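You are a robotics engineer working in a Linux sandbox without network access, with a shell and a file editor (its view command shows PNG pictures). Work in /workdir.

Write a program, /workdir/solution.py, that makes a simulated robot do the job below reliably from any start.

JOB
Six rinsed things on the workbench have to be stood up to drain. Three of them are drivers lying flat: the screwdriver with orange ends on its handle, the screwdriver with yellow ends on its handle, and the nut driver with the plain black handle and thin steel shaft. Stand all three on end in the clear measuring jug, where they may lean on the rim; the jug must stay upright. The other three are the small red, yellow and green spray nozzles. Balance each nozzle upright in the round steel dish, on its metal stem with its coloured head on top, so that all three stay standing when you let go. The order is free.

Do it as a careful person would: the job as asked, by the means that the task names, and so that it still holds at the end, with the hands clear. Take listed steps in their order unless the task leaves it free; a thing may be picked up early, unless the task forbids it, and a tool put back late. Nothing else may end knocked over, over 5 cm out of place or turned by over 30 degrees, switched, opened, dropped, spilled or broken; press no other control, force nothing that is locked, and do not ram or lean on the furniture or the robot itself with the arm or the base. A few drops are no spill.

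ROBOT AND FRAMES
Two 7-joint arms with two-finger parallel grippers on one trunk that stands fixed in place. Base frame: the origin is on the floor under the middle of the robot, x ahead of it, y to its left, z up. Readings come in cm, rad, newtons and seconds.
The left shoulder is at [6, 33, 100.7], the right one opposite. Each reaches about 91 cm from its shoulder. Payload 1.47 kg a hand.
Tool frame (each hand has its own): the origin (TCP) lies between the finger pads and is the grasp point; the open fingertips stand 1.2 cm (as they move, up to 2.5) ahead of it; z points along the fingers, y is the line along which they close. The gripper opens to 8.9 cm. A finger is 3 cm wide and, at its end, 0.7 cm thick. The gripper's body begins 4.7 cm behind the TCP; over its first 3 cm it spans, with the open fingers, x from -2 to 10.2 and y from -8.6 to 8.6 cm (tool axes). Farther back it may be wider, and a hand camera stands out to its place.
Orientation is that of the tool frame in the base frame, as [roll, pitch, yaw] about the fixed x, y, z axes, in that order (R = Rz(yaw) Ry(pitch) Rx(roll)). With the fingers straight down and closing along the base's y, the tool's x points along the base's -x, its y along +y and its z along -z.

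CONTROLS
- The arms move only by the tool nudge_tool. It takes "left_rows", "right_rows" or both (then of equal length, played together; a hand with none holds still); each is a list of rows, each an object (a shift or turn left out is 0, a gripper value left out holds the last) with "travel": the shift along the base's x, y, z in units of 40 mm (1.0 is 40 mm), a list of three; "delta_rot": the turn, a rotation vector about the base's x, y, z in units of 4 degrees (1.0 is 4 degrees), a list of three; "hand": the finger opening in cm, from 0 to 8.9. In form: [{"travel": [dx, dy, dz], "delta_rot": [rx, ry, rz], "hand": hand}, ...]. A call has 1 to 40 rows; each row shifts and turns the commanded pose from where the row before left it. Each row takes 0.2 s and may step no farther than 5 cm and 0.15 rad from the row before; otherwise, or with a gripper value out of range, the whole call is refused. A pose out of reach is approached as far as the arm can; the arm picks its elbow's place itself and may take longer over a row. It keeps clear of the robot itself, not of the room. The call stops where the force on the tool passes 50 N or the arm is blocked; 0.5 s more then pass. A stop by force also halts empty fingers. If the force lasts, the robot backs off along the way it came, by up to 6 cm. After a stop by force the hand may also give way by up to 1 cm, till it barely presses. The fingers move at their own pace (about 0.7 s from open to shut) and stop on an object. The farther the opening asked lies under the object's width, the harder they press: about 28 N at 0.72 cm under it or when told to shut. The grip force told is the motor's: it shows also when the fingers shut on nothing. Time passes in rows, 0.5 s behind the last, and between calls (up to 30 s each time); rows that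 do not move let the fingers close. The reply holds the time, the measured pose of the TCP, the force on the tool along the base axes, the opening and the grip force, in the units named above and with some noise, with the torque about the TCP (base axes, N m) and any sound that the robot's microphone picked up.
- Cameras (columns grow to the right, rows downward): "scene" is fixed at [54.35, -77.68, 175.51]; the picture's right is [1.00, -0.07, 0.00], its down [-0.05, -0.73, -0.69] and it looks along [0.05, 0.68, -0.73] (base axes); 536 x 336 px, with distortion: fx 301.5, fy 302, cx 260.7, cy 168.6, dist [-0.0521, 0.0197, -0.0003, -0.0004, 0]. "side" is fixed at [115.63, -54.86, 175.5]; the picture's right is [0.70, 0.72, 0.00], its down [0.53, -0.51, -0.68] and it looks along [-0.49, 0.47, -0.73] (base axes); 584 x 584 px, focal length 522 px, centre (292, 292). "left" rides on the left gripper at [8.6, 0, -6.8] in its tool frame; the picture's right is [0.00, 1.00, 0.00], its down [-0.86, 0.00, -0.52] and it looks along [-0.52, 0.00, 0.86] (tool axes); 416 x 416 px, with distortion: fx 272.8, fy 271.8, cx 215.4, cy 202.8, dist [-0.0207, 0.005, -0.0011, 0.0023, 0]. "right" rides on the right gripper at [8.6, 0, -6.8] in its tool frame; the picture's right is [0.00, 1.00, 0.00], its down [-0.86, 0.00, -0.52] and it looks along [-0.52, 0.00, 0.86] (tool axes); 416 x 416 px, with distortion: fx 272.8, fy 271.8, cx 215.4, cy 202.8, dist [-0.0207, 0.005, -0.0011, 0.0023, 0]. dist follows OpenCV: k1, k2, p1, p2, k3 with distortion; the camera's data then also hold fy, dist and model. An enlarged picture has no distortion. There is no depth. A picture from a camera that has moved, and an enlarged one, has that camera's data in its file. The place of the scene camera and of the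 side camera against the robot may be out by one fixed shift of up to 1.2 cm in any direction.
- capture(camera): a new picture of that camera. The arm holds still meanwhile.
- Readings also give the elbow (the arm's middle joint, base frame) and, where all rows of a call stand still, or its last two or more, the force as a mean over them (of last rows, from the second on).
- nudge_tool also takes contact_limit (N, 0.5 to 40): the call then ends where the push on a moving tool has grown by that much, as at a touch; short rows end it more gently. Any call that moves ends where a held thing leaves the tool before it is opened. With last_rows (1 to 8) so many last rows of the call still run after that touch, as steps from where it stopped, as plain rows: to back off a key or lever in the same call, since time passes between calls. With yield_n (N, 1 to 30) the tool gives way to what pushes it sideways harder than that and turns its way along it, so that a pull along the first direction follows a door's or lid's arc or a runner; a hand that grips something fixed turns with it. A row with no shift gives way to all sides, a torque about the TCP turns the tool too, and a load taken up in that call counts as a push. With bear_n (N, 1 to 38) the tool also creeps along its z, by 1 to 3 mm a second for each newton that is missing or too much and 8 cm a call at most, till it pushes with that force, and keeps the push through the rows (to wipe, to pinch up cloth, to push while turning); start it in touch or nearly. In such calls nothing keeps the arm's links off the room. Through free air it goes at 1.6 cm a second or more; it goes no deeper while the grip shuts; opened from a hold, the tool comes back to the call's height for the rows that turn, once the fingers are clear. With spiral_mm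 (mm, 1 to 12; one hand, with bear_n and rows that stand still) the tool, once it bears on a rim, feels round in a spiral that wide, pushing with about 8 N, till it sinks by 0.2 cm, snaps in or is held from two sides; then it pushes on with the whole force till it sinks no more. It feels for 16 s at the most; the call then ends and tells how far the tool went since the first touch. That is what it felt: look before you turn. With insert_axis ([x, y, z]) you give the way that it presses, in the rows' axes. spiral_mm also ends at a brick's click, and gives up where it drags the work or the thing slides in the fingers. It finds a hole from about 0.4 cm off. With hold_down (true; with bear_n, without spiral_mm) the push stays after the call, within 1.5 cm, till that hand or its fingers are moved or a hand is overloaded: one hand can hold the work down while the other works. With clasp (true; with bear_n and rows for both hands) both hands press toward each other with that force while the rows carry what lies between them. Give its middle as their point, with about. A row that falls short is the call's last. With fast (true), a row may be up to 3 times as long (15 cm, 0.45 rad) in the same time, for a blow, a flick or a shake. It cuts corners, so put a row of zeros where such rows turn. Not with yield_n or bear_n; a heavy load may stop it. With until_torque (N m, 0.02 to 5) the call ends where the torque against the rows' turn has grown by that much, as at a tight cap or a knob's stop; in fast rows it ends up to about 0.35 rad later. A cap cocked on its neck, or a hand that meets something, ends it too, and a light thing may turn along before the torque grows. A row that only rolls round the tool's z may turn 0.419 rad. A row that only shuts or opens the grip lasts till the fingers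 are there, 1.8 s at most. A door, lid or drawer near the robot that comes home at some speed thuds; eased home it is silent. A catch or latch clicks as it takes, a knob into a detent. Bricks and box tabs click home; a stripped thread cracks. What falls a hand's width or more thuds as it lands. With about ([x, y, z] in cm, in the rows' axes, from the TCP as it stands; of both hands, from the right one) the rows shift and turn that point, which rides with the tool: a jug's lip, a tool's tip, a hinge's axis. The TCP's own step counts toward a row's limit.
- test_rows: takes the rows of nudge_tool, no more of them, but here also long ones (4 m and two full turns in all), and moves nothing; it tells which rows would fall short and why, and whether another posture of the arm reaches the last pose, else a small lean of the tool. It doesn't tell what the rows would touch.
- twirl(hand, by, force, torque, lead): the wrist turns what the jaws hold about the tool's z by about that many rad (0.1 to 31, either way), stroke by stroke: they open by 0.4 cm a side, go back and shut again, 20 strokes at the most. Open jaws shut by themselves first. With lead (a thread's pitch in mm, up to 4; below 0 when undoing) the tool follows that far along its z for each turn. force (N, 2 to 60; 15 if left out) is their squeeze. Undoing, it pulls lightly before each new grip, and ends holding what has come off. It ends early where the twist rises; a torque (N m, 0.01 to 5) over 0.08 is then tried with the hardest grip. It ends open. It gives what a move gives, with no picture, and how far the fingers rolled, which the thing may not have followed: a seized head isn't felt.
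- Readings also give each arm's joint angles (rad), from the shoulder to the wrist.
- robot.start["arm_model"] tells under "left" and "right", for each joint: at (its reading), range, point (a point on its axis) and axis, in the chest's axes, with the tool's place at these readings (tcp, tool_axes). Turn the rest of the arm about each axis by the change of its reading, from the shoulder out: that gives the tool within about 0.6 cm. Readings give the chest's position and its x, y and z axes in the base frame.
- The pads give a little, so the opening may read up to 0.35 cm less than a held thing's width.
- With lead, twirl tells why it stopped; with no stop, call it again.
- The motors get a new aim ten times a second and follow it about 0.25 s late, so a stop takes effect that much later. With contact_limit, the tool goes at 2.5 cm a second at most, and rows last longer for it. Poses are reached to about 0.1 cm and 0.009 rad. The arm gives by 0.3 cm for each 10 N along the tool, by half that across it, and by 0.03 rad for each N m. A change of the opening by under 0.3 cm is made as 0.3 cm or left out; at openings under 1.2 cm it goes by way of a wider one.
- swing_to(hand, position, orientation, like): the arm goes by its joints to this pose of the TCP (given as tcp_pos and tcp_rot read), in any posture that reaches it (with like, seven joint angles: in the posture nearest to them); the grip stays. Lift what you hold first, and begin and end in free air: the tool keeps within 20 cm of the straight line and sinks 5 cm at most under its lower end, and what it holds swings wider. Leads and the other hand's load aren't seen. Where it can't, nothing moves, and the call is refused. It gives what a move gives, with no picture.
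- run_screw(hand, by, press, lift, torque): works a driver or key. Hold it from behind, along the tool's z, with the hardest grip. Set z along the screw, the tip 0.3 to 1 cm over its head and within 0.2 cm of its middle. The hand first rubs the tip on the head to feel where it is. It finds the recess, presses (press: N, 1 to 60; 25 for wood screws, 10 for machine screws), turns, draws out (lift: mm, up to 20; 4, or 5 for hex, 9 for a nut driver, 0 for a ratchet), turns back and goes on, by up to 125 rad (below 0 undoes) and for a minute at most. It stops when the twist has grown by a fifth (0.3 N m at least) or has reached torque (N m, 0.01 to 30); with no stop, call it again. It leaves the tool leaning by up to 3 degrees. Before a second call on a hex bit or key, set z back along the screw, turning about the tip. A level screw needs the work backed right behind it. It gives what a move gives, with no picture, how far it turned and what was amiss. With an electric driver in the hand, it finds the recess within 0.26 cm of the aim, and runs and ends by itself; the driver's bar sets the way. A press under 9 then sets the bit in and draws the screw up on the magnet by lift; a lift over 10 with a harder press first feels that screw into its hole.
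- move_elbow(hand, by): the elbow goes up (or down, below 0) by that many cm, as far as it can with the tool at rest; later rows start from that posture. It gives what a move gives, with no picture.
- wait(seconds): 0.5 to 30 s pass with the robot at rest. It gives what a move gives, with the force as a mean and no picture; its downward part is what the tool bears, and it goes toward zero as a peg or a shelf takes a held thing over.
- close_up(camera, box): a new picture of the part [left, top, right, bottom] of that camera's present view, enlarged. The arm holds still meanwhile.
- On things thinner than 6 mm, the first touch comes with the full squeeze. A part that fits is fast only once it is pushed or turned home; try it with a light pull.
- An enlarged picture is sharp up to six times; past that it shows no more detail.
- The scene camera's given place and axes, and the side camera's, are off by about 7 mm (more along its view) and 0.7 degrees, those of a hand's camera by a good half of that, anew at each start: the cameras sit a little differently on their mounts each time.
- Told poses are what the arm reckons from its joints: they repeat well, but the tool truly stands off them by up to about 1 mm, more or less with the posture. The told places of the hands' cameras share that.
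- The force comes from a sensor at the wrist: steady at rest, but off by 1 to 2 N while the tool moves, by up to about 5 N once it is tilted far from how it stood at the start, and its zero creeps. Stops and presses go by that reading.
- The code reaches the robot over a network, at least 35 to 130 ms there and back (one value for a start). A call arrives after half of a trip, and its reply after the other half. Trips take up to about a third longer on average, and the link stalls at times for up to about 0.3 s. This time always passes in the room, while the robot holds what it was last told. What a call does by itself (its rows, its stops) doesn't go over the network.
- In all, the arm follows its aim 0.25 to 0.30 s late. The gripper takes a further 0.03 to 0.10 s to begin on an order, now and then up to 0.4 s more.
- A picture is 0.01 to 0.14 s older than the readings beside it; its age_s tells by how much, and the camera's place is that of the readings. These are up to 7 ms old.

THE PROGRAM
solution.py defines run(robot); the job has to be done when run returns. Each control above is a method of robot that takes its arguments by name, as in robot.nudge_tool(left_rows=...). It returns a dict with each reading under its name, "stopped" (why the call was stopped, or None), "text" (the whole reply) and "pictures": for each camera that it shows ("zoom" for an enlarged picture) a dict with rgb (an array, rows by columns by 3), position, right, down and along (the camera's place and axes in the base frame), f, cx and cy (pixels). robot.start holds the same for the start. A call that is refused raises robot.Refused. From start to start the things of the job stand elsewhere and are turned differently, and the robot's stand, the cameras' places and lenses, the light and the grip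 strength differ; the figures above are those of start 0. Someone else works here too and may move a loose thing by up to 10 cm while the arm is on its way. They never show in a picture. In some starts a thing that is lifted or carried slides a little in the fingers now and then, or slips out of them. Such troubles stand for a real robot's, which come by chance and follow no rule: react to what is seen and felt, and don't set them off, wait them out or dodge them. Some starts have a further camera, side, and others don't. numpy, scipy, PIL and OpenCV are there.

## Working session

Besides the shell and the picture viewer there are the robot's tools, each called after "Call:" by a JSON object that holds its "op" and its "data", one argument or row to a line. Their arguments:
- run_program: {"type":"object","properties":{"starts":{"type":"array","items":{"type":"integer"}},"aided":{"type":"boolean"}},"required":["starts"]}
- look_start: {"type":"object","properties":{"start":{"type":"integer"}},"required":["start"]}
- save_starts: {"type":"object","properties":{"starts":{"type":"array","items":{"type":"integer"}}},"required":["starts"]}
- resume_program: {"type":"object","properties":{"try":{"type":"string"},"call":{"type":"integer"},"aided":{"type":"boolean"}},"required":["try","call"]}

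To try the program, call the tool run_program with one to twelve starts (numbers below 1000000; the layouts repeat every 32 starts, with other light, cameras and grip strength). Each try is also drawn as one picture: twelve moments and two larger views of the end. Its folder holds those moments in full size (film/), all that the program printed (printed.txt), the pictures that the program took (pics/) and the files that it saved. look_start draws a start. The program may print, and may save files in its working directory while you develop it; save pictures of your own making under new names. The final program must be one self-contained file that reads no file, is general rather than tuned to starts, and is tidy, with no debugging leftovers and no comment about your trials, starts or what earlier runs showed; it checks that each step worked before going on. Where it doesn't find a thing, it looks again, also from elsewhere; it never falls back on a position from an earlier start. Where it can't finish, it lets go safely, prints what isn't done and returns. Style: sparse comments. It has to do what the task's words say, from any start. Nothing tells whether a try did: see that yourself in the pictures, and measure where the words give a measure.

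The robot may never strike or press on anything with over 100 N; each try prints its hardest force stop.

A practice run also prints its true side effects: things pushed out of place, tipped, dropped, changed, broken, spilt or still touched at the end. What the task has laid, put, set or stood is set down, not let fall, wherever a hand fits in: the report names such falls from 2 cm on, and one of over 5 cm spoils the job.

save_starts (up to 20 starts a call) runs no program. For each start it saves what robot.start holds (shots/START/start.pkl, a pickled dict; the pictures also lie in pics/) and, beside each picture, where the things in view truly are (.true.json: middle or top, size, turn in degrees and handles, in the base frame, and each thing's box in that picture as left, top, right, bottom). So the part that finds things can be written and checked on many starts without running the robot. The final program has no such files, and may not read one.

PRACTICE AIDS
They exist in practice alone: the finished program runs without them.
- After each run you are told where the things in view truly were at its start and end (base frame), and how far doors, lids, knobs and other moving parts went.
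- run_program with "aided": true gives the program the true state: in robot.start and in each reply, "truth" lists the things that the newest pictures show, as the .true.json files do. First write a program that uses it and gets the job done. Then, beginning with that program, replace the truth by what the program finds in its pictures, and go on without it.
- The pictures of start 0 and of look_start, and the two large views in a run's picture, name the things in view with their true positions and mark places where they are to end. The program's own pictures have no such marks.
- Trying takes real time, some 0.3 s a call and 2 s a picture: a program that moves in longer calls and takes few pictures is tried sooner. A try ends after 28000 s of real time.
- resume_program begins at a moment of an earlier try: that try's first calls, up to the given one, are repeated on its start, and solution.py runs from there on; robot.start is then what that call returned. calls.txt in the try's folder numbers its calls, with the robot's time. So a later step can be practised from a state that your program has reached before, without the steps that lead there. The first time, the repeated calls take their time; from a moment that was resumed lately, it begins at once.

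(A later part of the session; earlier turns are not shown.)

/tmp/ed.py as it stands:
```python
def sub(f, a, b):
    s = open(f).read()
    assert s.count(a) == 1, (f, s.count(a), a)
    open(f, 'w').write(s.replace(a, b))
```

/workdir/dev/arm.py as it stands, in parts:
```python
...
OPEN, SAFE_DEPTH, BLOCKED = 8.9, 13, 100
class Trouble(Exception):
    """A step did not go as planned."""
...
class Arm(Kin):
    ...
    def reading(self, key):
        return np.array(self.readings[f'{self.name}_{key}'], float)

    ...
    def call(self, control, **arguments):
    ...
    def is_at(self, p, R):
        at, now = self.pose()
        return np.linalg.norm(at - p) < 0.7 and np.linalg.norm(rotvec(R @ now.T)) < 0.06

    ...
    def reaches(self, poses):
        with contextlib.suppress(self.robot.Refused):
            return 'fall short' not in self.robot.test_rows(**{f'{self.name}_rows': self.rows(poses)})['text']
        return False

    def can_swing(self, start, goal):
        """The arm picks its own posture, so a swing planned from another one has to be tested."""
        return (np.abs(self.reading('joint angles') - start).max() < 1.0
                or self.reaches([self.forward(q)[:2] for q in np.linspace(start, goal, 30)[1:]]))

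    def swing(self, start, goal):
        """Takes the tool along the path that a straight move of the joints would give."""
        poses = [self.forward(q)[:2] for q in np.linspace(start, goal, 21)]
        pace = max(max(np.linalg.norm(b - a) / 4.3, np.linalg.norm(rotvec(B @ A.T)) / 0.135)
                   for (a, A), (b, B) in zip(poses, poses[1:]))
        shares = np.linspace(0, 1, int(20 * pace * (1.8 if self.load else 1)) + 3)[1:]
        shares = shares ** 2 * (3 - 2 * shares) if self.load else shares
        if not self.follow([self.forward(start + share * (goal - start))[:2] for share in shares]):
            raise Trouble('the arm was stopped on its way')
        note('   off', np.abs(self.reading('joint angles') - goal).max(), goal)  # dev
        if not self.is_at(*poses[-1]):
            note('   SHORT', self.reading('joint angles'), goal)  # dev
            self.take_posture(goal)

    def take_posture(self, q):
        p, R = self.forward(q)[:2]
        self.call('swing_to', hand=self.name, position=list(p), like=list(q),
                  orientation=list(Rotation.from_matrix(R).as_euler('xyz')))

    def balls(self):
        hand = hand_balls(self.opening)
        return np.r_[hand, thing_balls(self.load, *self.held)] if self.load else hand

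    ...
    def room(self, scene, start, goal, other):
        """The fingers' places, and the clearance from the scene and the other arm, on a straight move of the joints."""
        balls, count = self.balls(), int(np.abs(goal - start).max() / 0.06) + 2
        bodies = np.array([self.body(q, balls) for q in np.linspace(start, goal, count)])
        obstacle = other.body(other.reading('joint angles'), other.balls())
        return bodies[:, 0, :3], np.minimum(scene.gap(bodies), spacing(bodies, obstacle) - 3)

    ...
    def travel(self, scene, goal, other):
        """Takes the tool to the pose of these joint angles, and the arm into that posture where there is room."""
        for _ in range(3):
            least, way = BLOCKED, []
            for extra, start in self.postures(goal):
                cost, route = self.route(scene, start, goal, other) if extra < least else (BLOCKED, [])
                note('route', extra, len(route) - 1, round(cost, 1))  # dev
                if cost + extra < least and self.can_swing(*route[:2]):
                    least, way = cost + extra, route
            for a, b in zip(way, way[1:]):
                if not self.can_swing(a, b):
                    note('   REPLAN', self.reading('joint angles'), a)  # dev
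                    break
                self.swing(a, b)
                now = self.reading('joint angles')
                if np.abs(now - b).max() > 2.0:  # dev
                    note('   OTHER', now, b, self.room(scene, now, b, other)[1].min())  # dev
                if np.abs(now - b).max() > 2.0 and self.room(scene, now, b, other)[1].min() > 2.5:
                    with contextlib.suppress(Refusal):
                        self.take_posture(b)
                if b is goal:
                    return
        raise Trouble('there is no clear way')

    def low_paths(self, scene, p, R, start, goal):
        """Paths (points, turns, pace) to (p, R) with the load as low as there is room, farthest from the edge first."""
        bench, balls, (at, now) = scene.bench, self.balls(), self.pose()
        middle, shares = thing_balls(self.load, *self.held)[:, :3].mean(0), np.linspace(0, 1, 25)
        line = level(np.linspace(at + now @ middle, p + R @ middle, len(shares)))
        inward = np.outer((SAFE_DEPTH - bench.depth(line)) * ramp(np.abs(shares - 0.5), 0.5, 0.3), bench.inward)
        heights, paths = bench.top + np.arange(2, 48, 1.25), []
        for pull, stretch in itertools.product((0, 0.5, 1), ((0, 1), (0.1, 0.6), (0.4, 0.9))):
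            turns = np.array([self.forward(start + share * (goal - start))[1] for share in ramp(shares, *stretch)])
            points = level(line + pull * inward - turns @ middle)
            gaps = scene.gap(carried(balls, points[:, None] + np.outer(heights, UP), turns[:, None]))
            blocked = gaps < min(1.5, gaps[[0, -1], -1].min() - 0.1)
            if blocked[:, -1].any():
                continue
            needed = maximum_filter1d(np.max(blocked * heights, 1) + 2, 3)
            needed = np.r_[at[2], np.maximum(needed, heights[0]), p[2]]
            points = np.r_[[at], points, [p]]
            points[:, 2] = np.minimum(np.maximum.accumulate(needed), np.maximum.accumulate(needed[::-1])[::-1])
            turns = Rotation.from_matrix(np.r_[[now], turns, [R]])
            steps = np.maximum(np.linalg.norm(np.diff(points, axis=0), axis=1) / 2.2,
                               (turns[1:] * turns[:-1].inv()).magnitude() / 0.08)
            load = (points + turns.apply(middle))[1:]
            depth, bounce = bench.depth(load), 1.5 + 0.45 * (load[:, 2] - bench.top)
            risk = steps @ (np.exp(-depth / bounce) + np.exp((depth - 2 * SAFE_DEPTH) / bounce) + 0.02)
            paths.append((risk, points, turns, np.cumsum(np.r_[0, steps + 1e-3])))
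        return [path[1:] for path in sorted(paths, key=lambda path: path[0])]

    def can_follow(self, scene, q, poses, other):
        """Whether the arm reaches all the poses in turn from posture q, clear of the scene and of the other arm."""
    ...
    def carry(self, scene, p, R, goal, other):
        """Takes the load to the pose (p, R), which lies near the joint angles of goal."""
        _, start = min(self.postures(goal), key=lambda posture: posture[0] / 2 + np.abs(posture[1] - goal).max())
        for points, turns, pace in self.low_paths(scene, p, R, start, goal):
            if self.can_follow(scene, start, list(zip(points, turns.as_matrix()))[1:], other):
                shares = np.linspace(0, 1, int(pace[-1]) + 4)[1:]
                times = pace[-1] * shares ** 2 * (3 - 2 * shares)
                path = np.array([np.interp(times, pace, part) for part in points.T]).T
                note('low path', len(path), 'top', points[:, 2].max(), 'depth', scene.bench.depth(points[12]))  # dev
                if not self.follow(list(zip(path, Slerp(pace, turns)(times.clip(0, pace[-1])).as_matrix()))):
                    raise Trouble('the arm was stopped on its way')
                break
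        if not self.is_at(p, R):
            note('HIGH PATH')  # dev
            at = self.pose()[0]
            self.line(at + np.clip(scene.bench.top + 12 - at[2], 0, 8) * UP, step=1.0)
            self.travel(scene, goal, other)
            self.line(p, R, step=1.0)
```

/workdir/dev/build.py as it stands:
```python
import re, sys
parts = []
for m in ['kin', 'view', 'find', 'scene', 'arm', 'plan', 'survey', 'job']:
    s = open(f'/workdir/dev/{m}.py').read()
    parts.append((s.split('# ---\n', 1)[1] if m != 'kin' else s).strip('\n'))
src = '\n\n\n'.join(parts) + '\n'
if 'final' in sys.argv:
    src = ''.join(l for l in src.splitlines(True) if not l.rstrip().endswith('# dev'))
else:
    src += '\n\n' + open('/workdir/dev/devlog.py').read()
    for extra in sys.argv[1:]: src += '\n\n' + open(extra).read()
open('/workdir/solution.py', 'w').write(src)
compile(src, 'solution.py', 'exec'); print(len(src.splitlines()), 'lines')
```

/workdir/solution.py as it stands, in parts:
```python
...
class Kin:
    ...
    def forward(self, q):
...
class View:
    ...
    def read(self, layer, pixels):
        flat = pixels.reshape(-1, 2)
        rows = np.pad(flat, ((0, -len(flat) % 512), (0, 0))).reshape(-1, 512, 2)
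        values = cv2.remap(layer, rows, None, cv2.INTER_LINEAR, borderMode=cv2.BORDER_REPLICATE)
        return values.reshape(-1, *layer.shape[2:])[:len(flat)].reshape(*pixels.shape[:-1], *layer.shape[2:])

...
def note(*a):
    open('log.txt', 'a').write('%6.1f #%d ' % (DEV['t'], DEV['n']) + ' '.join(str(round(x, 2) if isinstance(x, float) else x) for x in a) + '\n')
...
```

```bash
cd /workdir/dev; python - <<'E'
import sys; sys.path.insert(0,'/tmp')
from ed import sub
sub('arm.py','''    def can_swing(self, start, goal):
        """The arm picks its own posture, so a swing planned from another one has to be tested."""
        return (np.abs(self.reading('joint angles') - start).max() < 1.0
                or self.reaches([self.forward(q)[:2] for q in np.linspace(start, goal, 30)[1:]]))
''','''    def can_swing(self, way):
        """The arm picks its own posture, so a way that is planned from another one has to be tested."""
        postures = np.concatenate([np.linspace(a, b, 14)[1:] for a, b in zip(way, way[1:])])
        return (np.abs(self.reading('joint angles') - way[0]).max() < 1.0
                or self.reaches([self.forward(q)[:2] for q in postures]))
''')
s=open('arm.py').read()
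a=s.index("                if cost + extra < least and"); b=s.index("        raise Trouble('there is no clear way')")
s=s[:a]+'''                if cost + extra < least and self.can_swing(route):
                    least, way = cost + extra, route
            while way:
                self.swing(way.pop(0), way[0])
                now = self.reading('joint angles')
                if np.abs(now - way[0]).max() > 2.0:  # dev
                    note('   OTHER', now, way[0], self.room(scene, now, way[0], other)[1].min())  # dev
                if np.abs(now - way[0]).max() > 2.0 and self.room(scene, now, way[0], other)[1].min() > 2.5:
                    with contextlib.suppress(Refusal):
                        self.take_posture(way[0])
                if len(way) == 1:
                    return
                if not self.can_swing(way):
                    note('   REPLAN', self.reading('joint angles'), way[0])  # dev
                    break
'''+s[b:]
open('arm.py','w').write(s)
sub('arm.py','''        _, start = min(self.postures(goal), key=lambda posture: posture[0] / 2 + np.abs(posture[1] - goal).max())
        for points, turns, pace in self.low_paths(scene, p, R, start, goal):
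''','''        paths = ((start, *path) for _, start in self.postures(goal) for path in self.low_paths(scene, p, R, start, goal))
        for start, points, turns, pace in paths:
''')
E
python /tmp/t_travel.py | grep -v note | head -30; sed -n '/def travel/,/no clear way/p' arm.py;  python build.py final; awk 'length>120' ../solution.py; python build.py
```

```text
from [ 43.94  37.17 125.92] to [ 73.33  19.61 128.13]
   test 13
   rows 26 least gap 2.7
   swing_to
[ 73.33  19.61 128.13] 4.264004230499268
goal 1.5943265506149031 [-0.17  0.76  0.37  0.72  0.9   1.42 -1.19] now [-0.3   0.8   0.38  0.64  1.14  1.52 -1.15] 1.355060338973999
   test 26
   rows 9 least gap 2.3
from [ 64.89  19.86 140.59] to [ 60.44   6.86 128.55]
   test 13
   test 13
   rows 10 least gap 11.4
[ 60.44   6.86 128.55] 2.8502323627471924
goal 1.3986796663171046 [ 1.45  1.14 -1.86  1.53  1.32  0.77 -0.28] now [ 1.76  1.46 -2.06  1.81  0.82  0.55  0.39] 1.7251787185668945
   test 26
   rows 13 least gap 3.9
from [ 65.06   7.72 134.62] to [ 60.44   6.86 128.55]
   test 13
   test 13
   rows 12 least gap 10.3
[ 60.44   6.86 128.55] 3.4606080055236816
goal 1.387430189501797 [ 1.45  1.15 -1.87  1.53  1.33  0.78 -0.28] now [ 1.75  1.47 -2.07  1.8   0.84  0.56  0.38] 1.6412460803985596
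   test 26
   rows 13 least gap 3.9
    def travel(self, scene, goal, other):
        """Takes the tool to the pose of these joint angles, and the arm into that posture where there is room."""
        for _ in range(3):
            least, way = BLOCKED, []
            for extra, start in self.postures(goal):
                cost, route = self.route(scene, start, goal, other) if extra < least else (BLOCKED, [])
                note('route', extra, len(route) - 1, round(cost, 1))  # dev
                if cost + extra < least and self.can_swing(route):
                    least, way = cost + extra, route
            while way:
                self.swing(way.pop(0), way[0])
                now = self.reading('joint angles')
                if np.abs(now - way[0]).max() > 2.0:  # dev
                    note('   OTHER', now, way[0], self.room(scene, now, way[0], other)[1].min())  # dev
                if np.abs(now - way[0]).max() > 2.0 and self.room(scene, now, way[0], other)[1].min() > 2.5:
                    with contextlib.suppress(Refusal):
                        self.take_posture(way[0])
                if len(way) == 1:
                    return
                if not self.can_swing(way):
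                    note('   REPLAN', self.reading('joint angles'), way[0])  # dev
                    break
        raise Trouble('there is no clear way')
1723 lines
        paths = ((start, *path) for _, start in self.postures(goal) for path in self.low_paths(scene, p, R, start, goal))
1802 lines
```

```bash
cd /workdir/dev; python - <<'E'
import sys; sys.path.insert(0,'/tmp')
from ed import sub
s=open('arm.py').read()
a=s.index("        if not self.is_at(*poses[-1]):"); b=s.index("    def balls(self):")
s=s[:a]+'''        note('   SHORT', self.reading('joint angles'), goal) if not self.is_at(*poses[-1]) else None  # dev

'''+s[b:]
a=s.index("    def travel(self"); b=s.index("    def low_paths(")
s=s[:a]+'''    def settle(self, scene, q, other):
        """Brings the arm into the planned posture if it has taken another and there is room; True if the tool is there."""
        now, (p, R) = self.reading('joint angles'), self.forward(q)[:2]
        if np.abs(now - q).max() > 2.0:  # dev
            note('   OTHER', now, q, self.room(scene, now, q, other)[1].min())  # dev
        if (np.abs(now - q).max() > 2.0 or not self.is_at(p, R)) and self.room(scene, now, q, other)[1].min() > 2.5:
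            with contextlib.suppress(Refusal):
                self.call('swing_to', hand=self.name, position=list(p), like=list(q),
                          orientation=list(Rotation.from_matrix(R).as_euler('xyz')))
        return self.is_at(p, R)

    def travel(self, scene, goal, other):
        """Takes the tool to the pose of these joint angles, planning anew when the arm leaves its route."""
        for _ in range(3):
            least, way = BLOCKED, []
            for extra, start in self.postures(goal):
                cost, route = self.route(scene, start, goal, other) if extra < least else (BLOCKED, [])
                note('route', extra, len(route) - 1, round(cost, 1))  # dev
                if cost + extra < least and self.can_swing(route):
                    least, way = cost + extra, route
            while way:
                self.swing(*way[:2])
                way = way[1:]
                there = self.settle(scene, way[0], other)
                if there and len(way) == 1:
                    return
                if not (there and self.can_swing(way)):
                    note('   REPLAN', self.reading('joint angles'), way[0])  # dev
                    break
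        raise Trouble('there is no clear way')

'''+s[b:]
open('arm.py','w').write(s)
sub('arm.py','''        """Brings the arm into the planned posture if it has taken another and there is room; True if the tool is there."""''',
'''        """Takes up the planned posture if the arm has left it and there is room; True if the tool is in place."""''')
sub('arm.py','''        paths = ((start, *path) for _, start in self.postures(goal) for path in self.low_paths(scene, p, R, start, goal))
        for start, points, turns, pace in paths:
            if self.can_follow(scene, start, list''','''        paths = ((q, *path) for _, q in self.postures(goal) for path in self.low_paths(scene, p, R, q, goal))
        for q, points, turns, pace in paths:
            if self.can_follow(scene, q, list''')
E
python /tmp/t_travel.py | grep -v note | head -8; python build.py final; awk 'length>120' ../solution.py; python build.py; sed -n '/    def swing/,/def balls/p' arm.py
```

```text
from [ 43.94  37.17 125.92] to [ 73.33  19.61 128.13]
   test 13
   rows 26 least gap 2.7
   swing_to
[ 73.33  19.61 128.13] 5.61966347694397
goal 1.5943265506149031 [-0.17  0.76  0.37  0.72  0.9   1.42 -1.19] now [-0.3   0.8   0.38  0.64  1.14  1.52 -1.15] 2.1448187828063965
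   test 26
   rows 9 least gap 2.3
1723 lines
1802 lines
    def swing(self, start, goal):
        """Takes the tool along the path that a straight move of the joints would give."""
        poses = [self.forward(q)[:2] for q in np.linspace(start, goal, 21)]
        pace = max(max(np.linalg.norm(b - a) / 4.3, np.linalg.norm(rotvec(B @ A.T)) / 0.135)
                   for (a, A), (b, B) in zip(poses, poses[1:]))
        shares = np.linspace(0, 1, int(20 * pace * (1.8 if self.load else 1)) + 3)[1:]
        shares = shares ** 2 * (3 - 2 * shares) if self.load else shares
        if not self.follow([self.forward(start + share * (goal - start))[:2] for share in shares]):
            raise Trouble('the arm was stopped on its way')
        note('   off', np.abs(self.reading('joint angles') - goal).max(), goal)  # dev
        note('   SHORT', self.reading('joint angles'), goal) if not self.is_at(*poses[-1]) else None  # dev

    def balls(self):
```

Call:
{"op": "run_program", "data": {
  "starts": [154,155,156,157,158,159,160,161,162,163,164,165],
  "aided": true
}}

```text
start 154: the program ran to its end; ended at 587 s after 277 calls; force stops 0; side effects: none; picture: runs/025_start154/film.png
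truly, at the start (base frame, cm): cross screwdriver middle [75.0, 29.0, 87.5], turned 0.0 degrees; measuring jug middle [69.4, 14.2, 93.2], turned -81.0 degrees; flat screwdriver middle [75.0, 35.0, 87.5], turned 0.0 degrees; nut driver middle [69.7, 48.7, 87.5], turned 138.0 degrees; spray nozzle middle [86.1, -32.8, 87.5], turned 163.0 degrees; steel parts dish middle [68.6, -4.5, 88.1], turned 178.0 degrees; spray nozzle middle [73.6, -45.9, 87.5], turned 141.0 degrees; spray nozzle middle [66.7, -40.2, 87.5], turned 178.0 degrees
truly, at the end (base frame, cm): cross screwdriver middle [72.1, 14.8, 96.6], turned 159.0 degrees; measuring jug middle [69.4, 14.2, 93.2], turned -81.0 degrees; flat screwdriver middle [67.7, 19.5, 96.8], turned -86.0 degrees; nut driver middle [66.6, 12.7, 97.8], turned 68.0 degrees; spray nozzle middle [70.9, -2.8, 88.9], turned 158.0 degrees; steel parts dish middle [68.6, -4.5, 88.1], turned 178.0 degrees; spray nozzle middle [69.1, -7.5, 88.9], turned -109.0 degrees; spray nozzle middle [66.2, -3.7, 88.9], turned 165.0 degrees
truly, parts that move: on button slides from 0 (shut) to 4 (open) mm: -0 at the start, -0 to -0 on the way, -0 at the end; off button slides from 0 (shut) to 4 (open) mm: -0 at the start, -0 to -0 on the way, -0 at the end; wheel turns from 0 (shut) to 360 (open) degrees: -0 at the start, -0 to -0 on the way, -0 at the end; warning tag turns from 0 (shut) to 80 (open) degrees: -0 at the start, -0 to -0 on the way, -0 at the end; coupler sleeve slides from 0 (shut) to 5 (open) mm: -0 at the start, -0 to -0 on the way, -0 at the end; pressure knob turns from 0 (shut) to 330 (open) degrees: 0 at the start, 0 to 0 on the way, 0 at the end; torque setting grip turns from 0 (shut) to 300 (open) degrees: 0 at the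 start, 0 to 0 on the way, 0 at the end; motor fan turns from 0 (shut) to 360 (open) degrees: 0 at the start, 0 to 0 on the way, 0 at the end
All six things stand.

start 155: the program ran to its end; ended at 579 s after 277 calls; force stops 0; side effects: none; picture: runs/025_start155/film.png
truly, at the start (base frame, cm): cross screwdriver middle [70.0, 29.0, 87.5], turned 0.0 degrees; measuring jug middle [63.8, 15.1, 93.2], turned 75.0 degrees; flat screwdriver middle [70.0, 35.0, 87.5], turned 0.0 degrees; nut driver middle [69.9, 54.8, 87.5], turned 170.0 degrees; spray nozzle middle [78.7, -29.3, 87.5], turned -15.0 degrees; steel parts dish middle [65.8, -10.6, 88.1], turned 128.0 degrees; spray nozzle middle [61.7, -33.6, 87.5], turned 66.0 degrees; spray nozzle middle [74.5, -34.1, 87.5], turned -112.0 degrees
truly, at the end (base frame, cm): cross screwdriver middle [66.3, 12.9, 96.5], turned 148.0 degrees; measuring jug middle [63.8, 15.1, 93.2], turned 76.0 degrees; flat screwdriver middle [62.5, 17.2, 96.9], turned -90.0 degrees; nut driver middle [60.2, 11.1, 97.7], turned 40.0 degrees; spray nozzle middle [65.5, -13.5, 88.9], turned 62.0 degrees; steel parts dish middle [65.8, -10.6, 88.1], turned 128.0 degrees; spray nozzle middle [63.6, -8.7, 88.9], turned 27.0 degrees; spray nozzle middle [68.5, -9.6, 88.9], turned -90.0 degrees
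truly, parts that move: on button slides from 0 (shut) to 4 (open) mm: -0 at the start, -0 to -0 on the way, -0 at the end; off button slides from 0 (shut) to 4 (open) mm: -0 at the start, -0 to -0 on the way, -0 at the end; wheel turns from 0 (shut) to 360 (open) degrees: -0 at the start, -0 to -0 on the way, -0 at the end; warning tag turns from 0 (shut) to 80 (open) degrees: -0 at the start, -0 to -0 on the way, -0 at the end; coupler sleeve slides from 0 (shut) to 5 (open) mm: -0 at the start, -0 to -0 on the way, -0 at the end; pressure knob turns from 0 (shut) to 330 (open) degrees: 0 at the start, 0 to 0 on the way, 0 at the end; torque setting grip turns from 0 (shut) to 300 (open) degrees: 0 at the start, 0 to 0 on the way, 0 at the end; motor fan turns from 0 (shut) to 360 (open) degrees: 0 at the start, 0 to 0 on the way, 0 at the end
All six things stand.

start 156: the program ran to its end; ended at 603 s after 280 calls; force stops 0; side effects: none; picture: runs/025_start156/film.png
truly, at the start (base frame, cm): cross screwdriver middle [70.0, 29.0, 87.5], turned 0.0 degrees; measuring jug middle [68.0, 15.2, 93.2], turned 32.0 degrees; flat screwdriver middle [70.0, 35.0, 87.5], turned 0.0 degrees; nut driver middle [71.3, 47.7, 87.5], turned -46.0 degrees; spray nozzle middle [61.6, -12.3, 87.5], turned -115.0 degrees; steel parts dish middle [78.2, -3.2, 88.1], turned -1.0 degrees; spray nozzle middle [62.6, -25.3, 87.5], turned 171.0 degrees; spray nozzle middle [63.2, -17.1, 87.5], turned -159.0 degrees
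truly, at the end (base frame, cm): cross screwdriver middle [66.0, 17.6, 96.4], turned -83.0 degrees; measuring jug middle [68.0, 15.1, 93.2], turned 33.0 degrees; flat screwdriver middle [63.2, 12.0, 96.6], turned 35.0 degrees; nut driver middle [70.4, 13.7, 97.8], turned 168.0 degrees; spray nozzle middle [80.5, -4.9, 88.9], turned -173.0 degrees; steel parts dish middle [78.2, -3.2, 88.1], turned -1.0 degrees; spray nozzle middle [77.9, -0.5, 88.9], turned -175.0 degrees; spray nozzle middle [76.5, -5.4, 88.9], turned -152.0 degrees
truly, parts that move: on button slides from 0 (shut) to 4 (open) mm: -0 at the start, -0 to -0 on the way, -0 at the end; off button slides from 0 (shut) to 4 (open) mm: -0 at the start, -0 to -0 on the way, -0 at the end; wheel turns from 0 (shut) to 360 (open) degrees: -0 at the start, -0 to -0 on the way, -0 at the end; warning tag turns from 0 (shut) to 80 (open) degrees: -0 at the start, -0 to -0 on the way, -0 at the end; coupler sleeve slides from 0 (shut) to 5 (open) mm: -0 at the start, -0 to -0 on the way, -0 at the end; pressure knob turns from 0 (shut) to 330 (open) degrees: 0 at the start, 0 to 0 on the way, 0 at the end; torque setting grip turns from 0 (shut) to 300 (open) degrees: 0 at the start, 0 to 0 on the way, 0 at the end
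All six things stand.

start 157: the program ran to its end; ended at 704 s after 341 calls; force stops 0; side effects: none; picture: runs/025_start157/film.png
truly, at the start (base frame, cm): cross screwdriver middle [60.6, 18.6, 87.5], turned 1.0 degrees; measuring jug middle [60.2, 3.5, 93.2], turned 85.0 degrees; flat screwdriver middle [65.0, 25.0, 87.5], turned 0.0 degrees; nut driver middle [63.7, 39.3, 87.5], turned -17.0 degrees; spray nozzle middle [53.7, -54.5, 87.5], turned 131.0 degrees; steel parts dish middle [61.3, -16.0, 88.1], turned -167.0 degrees; spray nozzle middle [75.5, -38.4, 87.5], turned -87.0 degrees; spray nozzle middle [59.7, -44.7, 87.5], turned 37.0 degrees
truly, at the end (base frame, cm): cross screwdriver middle [62.7, 0.6, 96.5], turned 142.0 degrees; measuring jug middle [60.2, 3.5, 93.2], turned 85.0 degrees; flat screwdriver middle [59.8, 5.7, 96.9], turned -105.0 degrees; nut driver middle [56.4, 0.2, 97.7], turned 32.0 degrees; spray nozzle middle [61.9, -12.9, 88.9], turned -88.0 degrees; steel parts dish middle [61.3, -16.0, 88.1], turned -167.0 degrees; spray nozzle middle [63.2, -17.7, 88.9], turned -107.0 degrees; spray nozzle middle [58.6, -16.8, 88.9], turned 62.0 degrees; coupler sleeve middle [86.8, 26.8, 120.9], slid to -0.0 (shut 0.0, open 0.5)
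truly, parts that move: coupler sleeve slides from 0 (shut) to 5 (open) mm: -0 at the start, -0 to -0 on the way, -0 at the end; on button slides from 0 (shut) to 4 (open) mm: -0 at the start, -0 to -0 on the way, -0 at the end; off button slides from 0 (shut) to 4 (open) mm: -0 at the start, -0 to -0 on the way, -0 at the end; wheel turns from 0 (shut) to 360 (open) degrees: -0 at the start, -0 to -0 on the way, -0 at the end; warning tag turns from 0 (shut) to 80 (open) degrees: -0 at the start, -0 to -0 on the way, -0 at the end; pressure knob turns from 0 (shut) to 330 (open) degrees: 0 at the start, 0 to 0 on the way, 0 at the end; torque setting grip turns from 0 (shut) to 300 (open) degrees: 0 at the start, 0 to 0 on the way, 0 at the end; pliers handle turns from 0 (shut) to 24 (open) degrees: 16 at the start, 16 to 16 on the way, 16 at the end
red nozzle: it slipped out of the fingers
red nozzle: it slipped out of the fingers
All six things stand.

start 158: the program ran to its end; ended at 601 s after 275 calls; force stops 0; side effects: none; picture: runs/025_start158/film.png
truly, at the start (base frame, cm): cross screwdriver middle [70.9, 26.1, 87.5], turned -21.0 degrees; measuring jug middle [65.7, 8.9, 93.2], turned -159.0 degrees; flat screwdriver middle [69.9, 45.6, 87.5], turned 165.0 degrees; nut driver middle [70.0, 36.0, 87.5], turned 0.0 degrees; spray nozzle middle [65.8, -29.6, 87.5], turned -81.0 degrees; steel parts dish middle [67.0, -14.9, 88.1], turned -100.0 degrees; spray nozzle middle [78.6, -30.7, 87.5], turned -144.0 degrees; spray nozzle middle [65.7, -58.5, 87.5], turned 52.0 degrees
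truly, at the end (base frame, cm): cross screwdriver middle [70.0, 8.5, 96.5], turned 151.0 degrees; measuring jug middle [65.7, 8.9, 93.2], turned -159.0 degrees; flat screwdriver middle [66.2, 13.0, 96.9], turned -103.0 degrees; nut driver middle [63.9, 6.9, 97.7], turned 41.0 degrees; spray nozzle middle [67.6, -12.1, 88.9], turned -7.0 degrees; steel parts dish middle [67.0, -14.9, 88.1], turned -100.0 degrees; spray nozzle middle [68.8, -16.8, 88.9], turned 171.0 degrees; spray nozzle middle [64.2, -14.9, 88.9], turned 91.0 degrees
truly, parts that move: on button slides from 0 (shut) to 4 (open) mm: -0 at the start, -0 to -0 on the way, -0 at the end; off button slides from 0 (shut) to 4 (open) mm: -0 at the start, -0 to -0 on the way, -0 at the end; wheel turns from 0 (shut) to 360 (open) degrees: -0 at the start, -0 to -0 on the way, -0 at the end; warning tag turns from 0 (shut) to 80 (open) degrees: -0 at the start, -0 to -0 on the way, -0 at the end; coupler sleeve slides from 0 (shut) to 5 (open) mm: -0 at the start, -0 to -0 on the way, -0 at the end; pressure knob turns from 0 (shut) to 330 (open) degrees: 0 at the start, 0 to 0 on the way, 0 at the end; torque setting grip turns from 0 (shut) to 300 (open) degrees: 0 at the start, 0 to 0 on the way, 0 at the end; motor fan turns from 0 (shut) to 360 (open) degrees: 0 at the start, 0 to 0 on the way, 0 at the end
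All six things stand.

start 159: the program ran to its end; ended at 686 s after 328 calls; force stops 0; side effects: none; picture: runs/025_start159/film.png
truly, at the start (base frame, cm): cross screwdriver middle [70.0, 29.0, 87.5], turned 0.0 degrees; measuring jug middle [72.5, 11.8, 93.2], turned 83.0 degrees; flat screwdriver middle [70.0, 35.0, 87.5], turned 0.0 degrees; nut driver middle [63.5, 51.2, 87.5], turned -54.0 degrees; spray nozzle middle [68.5, -43.5, 87.5], turned 41.0 degrees; steel parts dish middle [74.0, -8.4, 88.1], turned -178.0 degrees; spray nozzle middle [61.5, -35.9, 87.5], turned 131.0 degrees; spray nozzle middle [78.1, -23.2, 87.5], turned -37.0 degrees
truly, at the end (base frame, cm): cross screwdriver middle [75.1, 9.4, 96.5], turned 157.0 degrees; measuring jug middle [72.5, 11.8, 93.2], turned 83.0 degrees; flat screwdriver middle [71.2, 13.9, 96.9], turned -88.0 degrees; nut driver middle [69.2, 7.8, 97.7], turned 45.0 degrees; spray nozzle middle [74.4, -5.5, 88.9], turned 126.0 degrees; steel parts dish middle [74.0, -8.4, 88.1], turned -178.0 degrees; spray nozzle middle [76.1, -10.1, 88.9], turned -1.0 degrees; spray nozzle middle [71.1, -7.8, 88.9], turned -102.0 degrees
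truly, parts that move: on button slides from 0 (shut) to 4 (open) mm: -0 at the start, -0 to -0 on the way, -0 at the end; off button slides from 0 (shut) to 4 (open) mm: -0 at the start, -0 to -0 on the way, -0 at the end; wheel turns from 0 (shut) to 360 (open) degrees: -0 at the start, -0 to -0 on the way, -0 at the end; warning tag turns from 0 (shut) to 80 (open) degrees: -0 at the start, -0 to -0 on the way, -0 at the end; coupler sleeve slides from 0 (shut) to 5 (open) mm: -0 at the start, -0 to -0 on the way, -0 at the end; pressure knob turns from 0 (shut) to 330 (open) degrees: 0 at the start, 0 to 0 on the way, 0 at the end; torque setting grip turns from 0 (shut) to 300 (open) degrees: 0 at the start, 0 to 0 on the way, 0 at the end; pliers handle turns from 0 (shut) to 24 (open) degrees: 16 at the start, 16 to 16 on the way, 16 at the end
yellow nozzle: it slipped out of the fingers
green nozzle: the grip missed
All six things stand.

start 160: the program ran to its end; ended at 1120 s after 519 calls; force stops 0; side effects: jug tipped; jug was pushed out of place; picture: runs/025_start160/film.png
truly, at the start (base frame, cm): cross screwdriver middle [75.0, 29.0, 87.5], turned 0.0 degrees; measuring jug middle [75.7, 13.7, 93.2], turned 65.0 degrees; flat screwdriver middle [75.0, 35.0, 87.5], turned 0.0 degrees; nut driver middle [65.9, 51.9, 87.5], turned 75.0 degrees; spray nozzle middle [72.4, -36.3, 87.5], turned -29.0 degrees; steel parts dish middle [74.6, -11.0, 88.1], turned 113.0 degrees; spray nozzle middle [80.3, -46.2, 87.5], turned 46.0 degrees; spray nozzle middle [79.4, -36.9, 87.5], turned 22.0 degrees
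truly, at the end (base frame, cm): cross screwdriver middle [80.6, 4.0, 87.5], turned 138.0 degrees; measuring jug middle [79.5, 31.4, 91.1], turned 115.0 degrees; flat screwdriver middle [75.1, 34.4, 87.5], turned 2.0 degrees; nut driver middle [65.9, 51.9, 87.5], turned 75.0 degrees; spray nozzle middle [74.9, -8.4, 88.9], turned 52.0 degrees; steel parts dish middle [74.6, -11.0, 88.1], turned 113.0 degrees; spray nozzle middle [76.4, -13.0, 88.9], turned 13.0 degrees; spray nozzle middle [71.7, -11.9, 88.9], turned 43.0 degrees
truly, parts that move: on button slides from 0 (shut) to 4 (open) mm: -0 at the start, -0 to -0 on the way, -0 at the end; off button slides from 0 (shut) to 4 (open) mm: -0 at the start, -0 to -0 on the way, -0 at the end; wheel turns from 0 (shut) to 360 (open) degrees: -0 at the start, -0 to -0 on the way, 0 at the end; warning tag turns from 0 (shut) to 80 (open) degrees: -0 at the start, -0 to -0 on the way, -0 at the end; coupler sleeve slides from 0 (shut) to 5 (open) mm: -0 at the start, -0 to -0 on the way, -0 at the end; pressure knob turns from 0 (shut) to 330 (open) degrees: 0 at the start, 0 to 0 on the way, 0 at the end; torque setting grip turns from 0 (shut) to 300 (open) degrees: 0 at the start, 0 to 0 on the way, 0 at the end; pliers handle turns from 0 (shut) to 24 (open) degrees: 16 at the start, 16 to 16 on the way, 16 at the end
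orange screwdriver: the grip missed
nut driver: the jug was not found
yellow screwdriver: the jug was not found
nut driver: the jug was not found
yellow screwdriver: the jug was not found
nut driver: the jug was not found
yellow screwdriver: the jug was not found
jug: the jug was not found
Not done: yellow screwdriver, nut driver

start 161: the program ran to its end; ended at 627 s after 299 calls; force stops 0; side effects: none; picture: runs/025_start161/film.png
truly, at the start (base frame, cm): cross screwdriver middle [65.0, 19.0, 87.5], turned 0.0 degrees; measuring jug middle [63.1, 4.1, 93.2], turned -48.0 degrees; flat screwdriver middle [63.0, 35.5, 87.5], turned -83.0 degrees; nut driver middle [73.1, 39.6, 87.5], turned -86.0 degrees; spray nozzle middle [56.2, -28.8, 87.5], turned -164.0 degrees; steel parts dish middle [59.5, -17.2, 88.1], turned 15.0 degrees; spray nozzle middle [75.4, -47.1, 87.5], turned 67.0 degrees; spray nozzle middle [64.3, -42.2, 87.5], turned -32.0 degrees
truly, at the end (base frame, cm): cross screwdriver middle [64.6, 3.8, 96.5], turned 150.0 degrees; measuring jug middle [63.1, 4.1, 93.2], turned -48.0 degrees; flat screwdriver middle [58.8, 3.2, 96.9], turned 44.0 degrees; nut driver middle [61.8, 9.1, 97.7], turned -94.0 degrees; spray nozzle middle [60.1, -14.8, 88.9], turned -133.0 degrees; steel parts dish middle [59.5, -17.2, 88.1], turned 15.0 degrees; spray nozzle middle [56.8, -18.3, 88.9], turned 93.0 degrees; spray nozzle middle [61.5, -19.5, 88.9], turned -56.0 degrees; coupler sleeve middle [86.8, 26.8, 120.9], slid to -0.0 (shut 0.0, open 0.5)
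truly, parts that move: coupler sleeve slides from 0 (shut) to 5 (open) mm: -0 at the start, -0 to -0 on the way, -0 at the end; on button slides from 0 (shut) to 4 (open) mm: -0 at the start, -0 to -0 on the way, -0 at the end; off button slides from 0 (shut) to 4 (open) mm: -0 at the start, -0 to -0 on the way, -0 at the end; wheel turns from 0 (shut) to 360 (open) degrees: -0 at the start, -0 to -0 on the way, -0 at the end; warning tag turns from 0 (shut) to 80 (open) degrees: -0 at the start, -0 to -0 on the way, -0 at the end; pressure knob turns from 0 (shut) to 330 (open) degrees: 0 at the start, 0 to 0 on the way, 0 at the end; torque setting grip turns from 0 (shut) to 300 (open) degrees: 0 at the start, 0 to 0 on the way, 0 at the end; pliers handle turns from 0 (shut) to 24 (open) degrees: 16 at the start, 16 to 16 on the way, 16 at the end
nut driver: the fingers met something on the way down
All six things stand.

start 162: the program ran to its end; ended at 672 s after 314 calls; force stops 0; side effects: none; picture: runs/025_start162/film.png
truly, at the start (base frame, cm): cross screwdriver middle [70.0, -29.0, 87.5], turned -45.0 degrees; measuring jug middle [62.0, -41.1, 93.2], turned 52.0 degrees; flat screwdriver middle [74.3, -24.7, 87.5], turned -45.0 degrees; nut driver middle [83.2, -8.0, 87.5], turned 52.0 degrees; spray nozzle middle [24.2, -76.1, 87.5], turned 58.0 degrees; steel parts dish middle [47.7, -58.5, 88.1], turned -21.0 degrees; spray nozzle middle [15.1, -78.1, 87.5], turned 158.0 degrees; spray nozzle middle [28.9, -55.1, 87.5], turned -109.0 degrees
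truly, at the end (base frame, cm): cross screwdriver middle [63.8, -42.7, 96.4], turned 160.0 degrees; measuring jug middle [62.0, -41.1, 93.2], turned 52.0 degrees; flat screwdriver middle [59.7, -39.2, 96.7], turned -71.0 degrees; nut driver middle [85.9, -21.7, 86.9], turned 79.0 degrees; spray nozzle middle [47.4, -61.2, 88.9], turned 34.0 degrees; steel parts dish middle [47.7, -58.5, 88.1], turned -21.0 degrees; spray nozzle middle [49.9, -57.0, 88.9], turned -107.0 degrees; spray nozzle middle [45.3, -57.1, 88.9], turned -173.0 degrees; on button middle [67.5, -62.1, 121.4], slid to -0.0 (shut 0.0, open 0.4); off button middle [67.5, -62.1, 119.4], slid to -0.0 (shut 0.0, open 0.4); wheel middle [67.9, -58.4, 96.2], turned to -0.0 degrees (shut 0.0, open 360.0)
truly, parts that move: on button slides from 0 (shut) to 4 (open) mm: -0 at the start, -0 to -0 on the way, -0 at the end; off button slides from 0 (shut) to 4 (open) mm: -0 at the start, -0 to -0 on the way, -0 at the end; wheel turns from 0 (shut) to 360 (open) degrees: -0 at the start, -0 to -0 on the way, -0 at the end; warning tag turns from 0 (shut) to 80 (open) degrees: -0 at the start, -0 to -0 on the way, -0 at the end; coupler sleeve slides from 0 (shut) to 5 (open) mm: -0 at the start, -0 to -0 on the way, -0 at the end; pressure knob turns from 0 (shut) to 330 (open) degrees: 0 at the start, 0 to 0 on the way, 0 at the end
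nut driver: it slipped out of the fingers
nut driver: there is no way to take it
nut driver: there is no way to take it
nut driver: there is no way to take it
nut driver: there is no way to take it
nut driver: there is no way to take it
nut driver: there is no way to take it
nut driver: there is no way to take it
nut driver: there is no way to take it
Not done: nut driver

start 163: the program ran to its end; ended at 573 s after 274 calls; force stops 0; side effects: none; picture: runs/025_start163/film.png
truly, at the start (base frame, cm): cross screwdriver middle [70.0, 24.0, 87.5], turned 0.0 degrees; measuring jug middle [75.3, 3.9, 93.2], turned 23.0 degrees; flat screwdriver middle [70.0, 30.0, 87.5], turned 0.0 degrees; nut driver middle [70.0, 45.2, 87.5], turned -70.0 degrees; spray nozzle middle [81.9, -13.4, 87.5], turned -67.0 degrees; steel parts dish middle [65.5, -29.6, 88.1], turned 5.0 degrees; spray nozzle middle [65.2, -45.0, 87.5], turned -25.0 degrees; spray nozzle middle [59.3, -55.3, 87.5], turned 79.0 degrees
truly, at the end (base frame, cm): cross screwdriver middle [73.5, 6.6, 96.4], turned -97.0 degrees; measuring jug middle [75.3, 3.9, 93.2], turned 23.0 degrees; flat screwdriver middle [70.3, 1.3, 96.6], turned 25.0 degrees; nut driver middle [77.3, 1.9, 97.8], turned 155.0 degrees; spray nozzle middle [68.3, -30.0, 88.9], turned -47.0 degrees; steel parts dish middle [65.5, -29.6, 88.1], turned 5.0 degrees; spray nozzle middle [64.6, -27.1, 88.9], turned -86.0 degrees; spray nozzle middle [64.3, -31.9, 88.9], turned 150.0 degrees
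truly, parts that move: on button slides from 0 (shut) to 4 (open) mm: -0 at the start, -0 to -0 on the way, -0 at the end; wheel turns from 0 (shut) to 360 (open) degrees: -0 at the start, -0 to -0 on the way, -0 at the end; warning tag turns from 0 (shut) to 80 (open) degrees: -0 at the start, -0 to -0 on the way, -0 at the end; coupler sleeve slides from 0 (shut) to 5 (open) mm: -0 at the start, -0 to -0 on the way, -0 at the end; pressure knob turns from 0 (shut) to 330 (open) degrees: 0 at the start, 0 to 0 on the way, 0 at the end; torque setting grip turns from 0 (shut) to 300 (open) degrees: 0 at the start, 0 to 0 on the way, 0 at the end; motor fan turns from 0 (shut) to 360 (open) degrees: 0 at the start, 0 to 0 on the way, 0 at the end; test button slides from 0 (shut) to 3 (open) mm: -0 at the start, -0 to -0 on the way, -0 at the end
All six things stand.

start 164: the program ran to its end; ended at 602 s after 277 calls; force stops 0; side effects: none; picture: runs/025_start164/film.png
truly, at the start (base frame, cm): cross screwdriver middle [65.0, 24.0, 87.5], turned 0.0 degrees; measuring jug middle [60.1, 8.1, 93.2], turned 174.0 degrees; flat screwdriver middle [65.0, 30.0, 87.5], turned 0.0 degrees; nut driver middle [67.0, 45.7, 87.5], turned -121.0 degrees; spray nozzle middle [62.8, -40.3, 87.5], turned -3.0 degrees; steel parts dish middle [72.9, -13.3, 88.1], turned -172.0 degrees; spray nozzle middle [69.9, -24.5, 87.5], turned 169.0 degrees; spray nozzle middle [73.5, -42.4, 87.5], turned 168.0 degrees
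truly, at the end (base frame, cm): cross screwdriver middle [60.9, 11.3, 96.4], turned -103.0 degrees; measuring jug middle [60.1, 8.1, 93.2], turned 174.0 degrees; flat screwdriver middle [64.8, 6.4, 97.0], turned 150.0 degrees; nut driver middle [58.5, 5.7, 97.7], turned 48.0 degrees; spray nozzle middle [74.7, -15.2, 88.9], turned -39.0 degrees; steel parts dish middle [72.9, -13.3, 88.1], turned -172.0 degrees; spray nozzle middle [73.3, -10.6, 88.9], turned -162.0 degrees; spray nozzle middle [69.9, -14.1, 88.9], turned -168.0 degrees; coupler sleeve middle [86.8, 31.8, 120.9], slid to -0.0 (shut 0.0, open 0.5)
truly, parts that move: coupler sleeve slides from 0 (shut) to 5 (open) mm: -0 at the start, -0 to -0 on the way, -0 at the end; on button slides from 0 (shut) to 4 (open) mm: -0 at the start, -0 to -0 on the way, -0 at the end; off button slides from 0 (shut) to 4 (open) mm: -0 at the start, -0 to -0 on the way, -0 at the end; wheel turns from 0 (shut) to 360 (open) degrees: -0 at the start, -0 to -0 on the way, -0 at the end; warning tag turns from 0 (shut) to 80 (open) degrees: -0 at the start, -0 to -0 on the way, -0 at the end; pressure knob turns from 0 (shut) to 330 (open) degrees: 0 at the start, 0 to 0 on the way, 0 at the end; torque setting grip turns from 0 (shut) to 300 (open) degrees: 0 at the start, 0 to 0 on the way, 0 at the end; motor fan turns from 0 (shut) to 360 (open) degrees: 0 at the start, 0 to 0 on the way, 0 at the end
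All six things stand.

start 165: the program ran to its end; ended at 596 s after 279 calls; force stops 0; side effects: none; picture: runs/025_start165/film.png
truly, at the start (base frame, cm): cross screwdriver middle [70.0, 24.0, 87.5], turned 0.0 degrees; measuring jug middle [70.3, 10.7, 93.2], turned 148.0 degrees; flat screwdriver middle [70.0, 30.0, 87.5], turned 0.0 degrees; nut driver middle [66.2, 44.7, 87.5], turned -88.0 degrees; spray nozzle middle [75.9, -40.8, 87.5], turned 168.0 degrees; steel parts dish middle [69.8, -15.3, 88.1], turned -100.0 degrees; spray nozzle middle [81.4, -45.4, 87.5], turned 123.0 degrees; spray nozzle middle [63.5, -32.3, 87.5], turned 7.0 degrees
truly, at the end (base frame, cm): cross screwdriver middle [68.8, 7.5, 96.3], turned 37.0 degrees; measuring jug middle [70.3, 10.7, 93.2], turned 148.0 degrees; flat screwdriver middle [70.6, 13.4, 96.9], turned -89.0 degrees; nut driver middle [75.2, 8.8, 97.8], turned 161.0 degrees; spray nozzle middle [70.3, -12.4, 88.9], turned -110.0 degrees; steel parts dish middle [69.8, -15.3, 88.1], turned -100.0 degrees; spray nozzle middle [71.8, -17.0, 88.9], turned -173.0 degrees; spray nozzle middle [67.3, -16.5, 88.9], turned 22.0 degrees
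truly, parts that move: on button slides from 0 (shut) to 4 (open) mm: -0 at the start, -0 to -0 on the way, -0 at the end; off button slides from 0 (shut) to 4 (open) mm: -0 at the start, -0 to -0 on the way, -0 at the end; wheel turns from 0 (shut) to 360 (open) degrees: -0 at the start, -0 to -0 on the way, -0 at the end; warning tag turns from 0 (shut) to 80 (open) degrees: -0 at the start, -0 to -0 on the way, -0 at the end; coupler sleeve slides from 0 (shut) to 5 (open) mm: -0 at the start, -0 to -0 on the way, -0 at the end; pressure knob turns from 0 (shut) to 330 (open) degrees: 0 at the start, 0 to 0 on the way, 0 at the end; torque setting grip turns from 0 (shut) to 300 (open) degrees: 0 at the start, 0 to 0 on the way, 0 at the end; pliers handle turns from 0 (shut) to 24 (open) degrees: 16 at the start, 16 to 16 on the way, 16 at the end
All six things stand.
```

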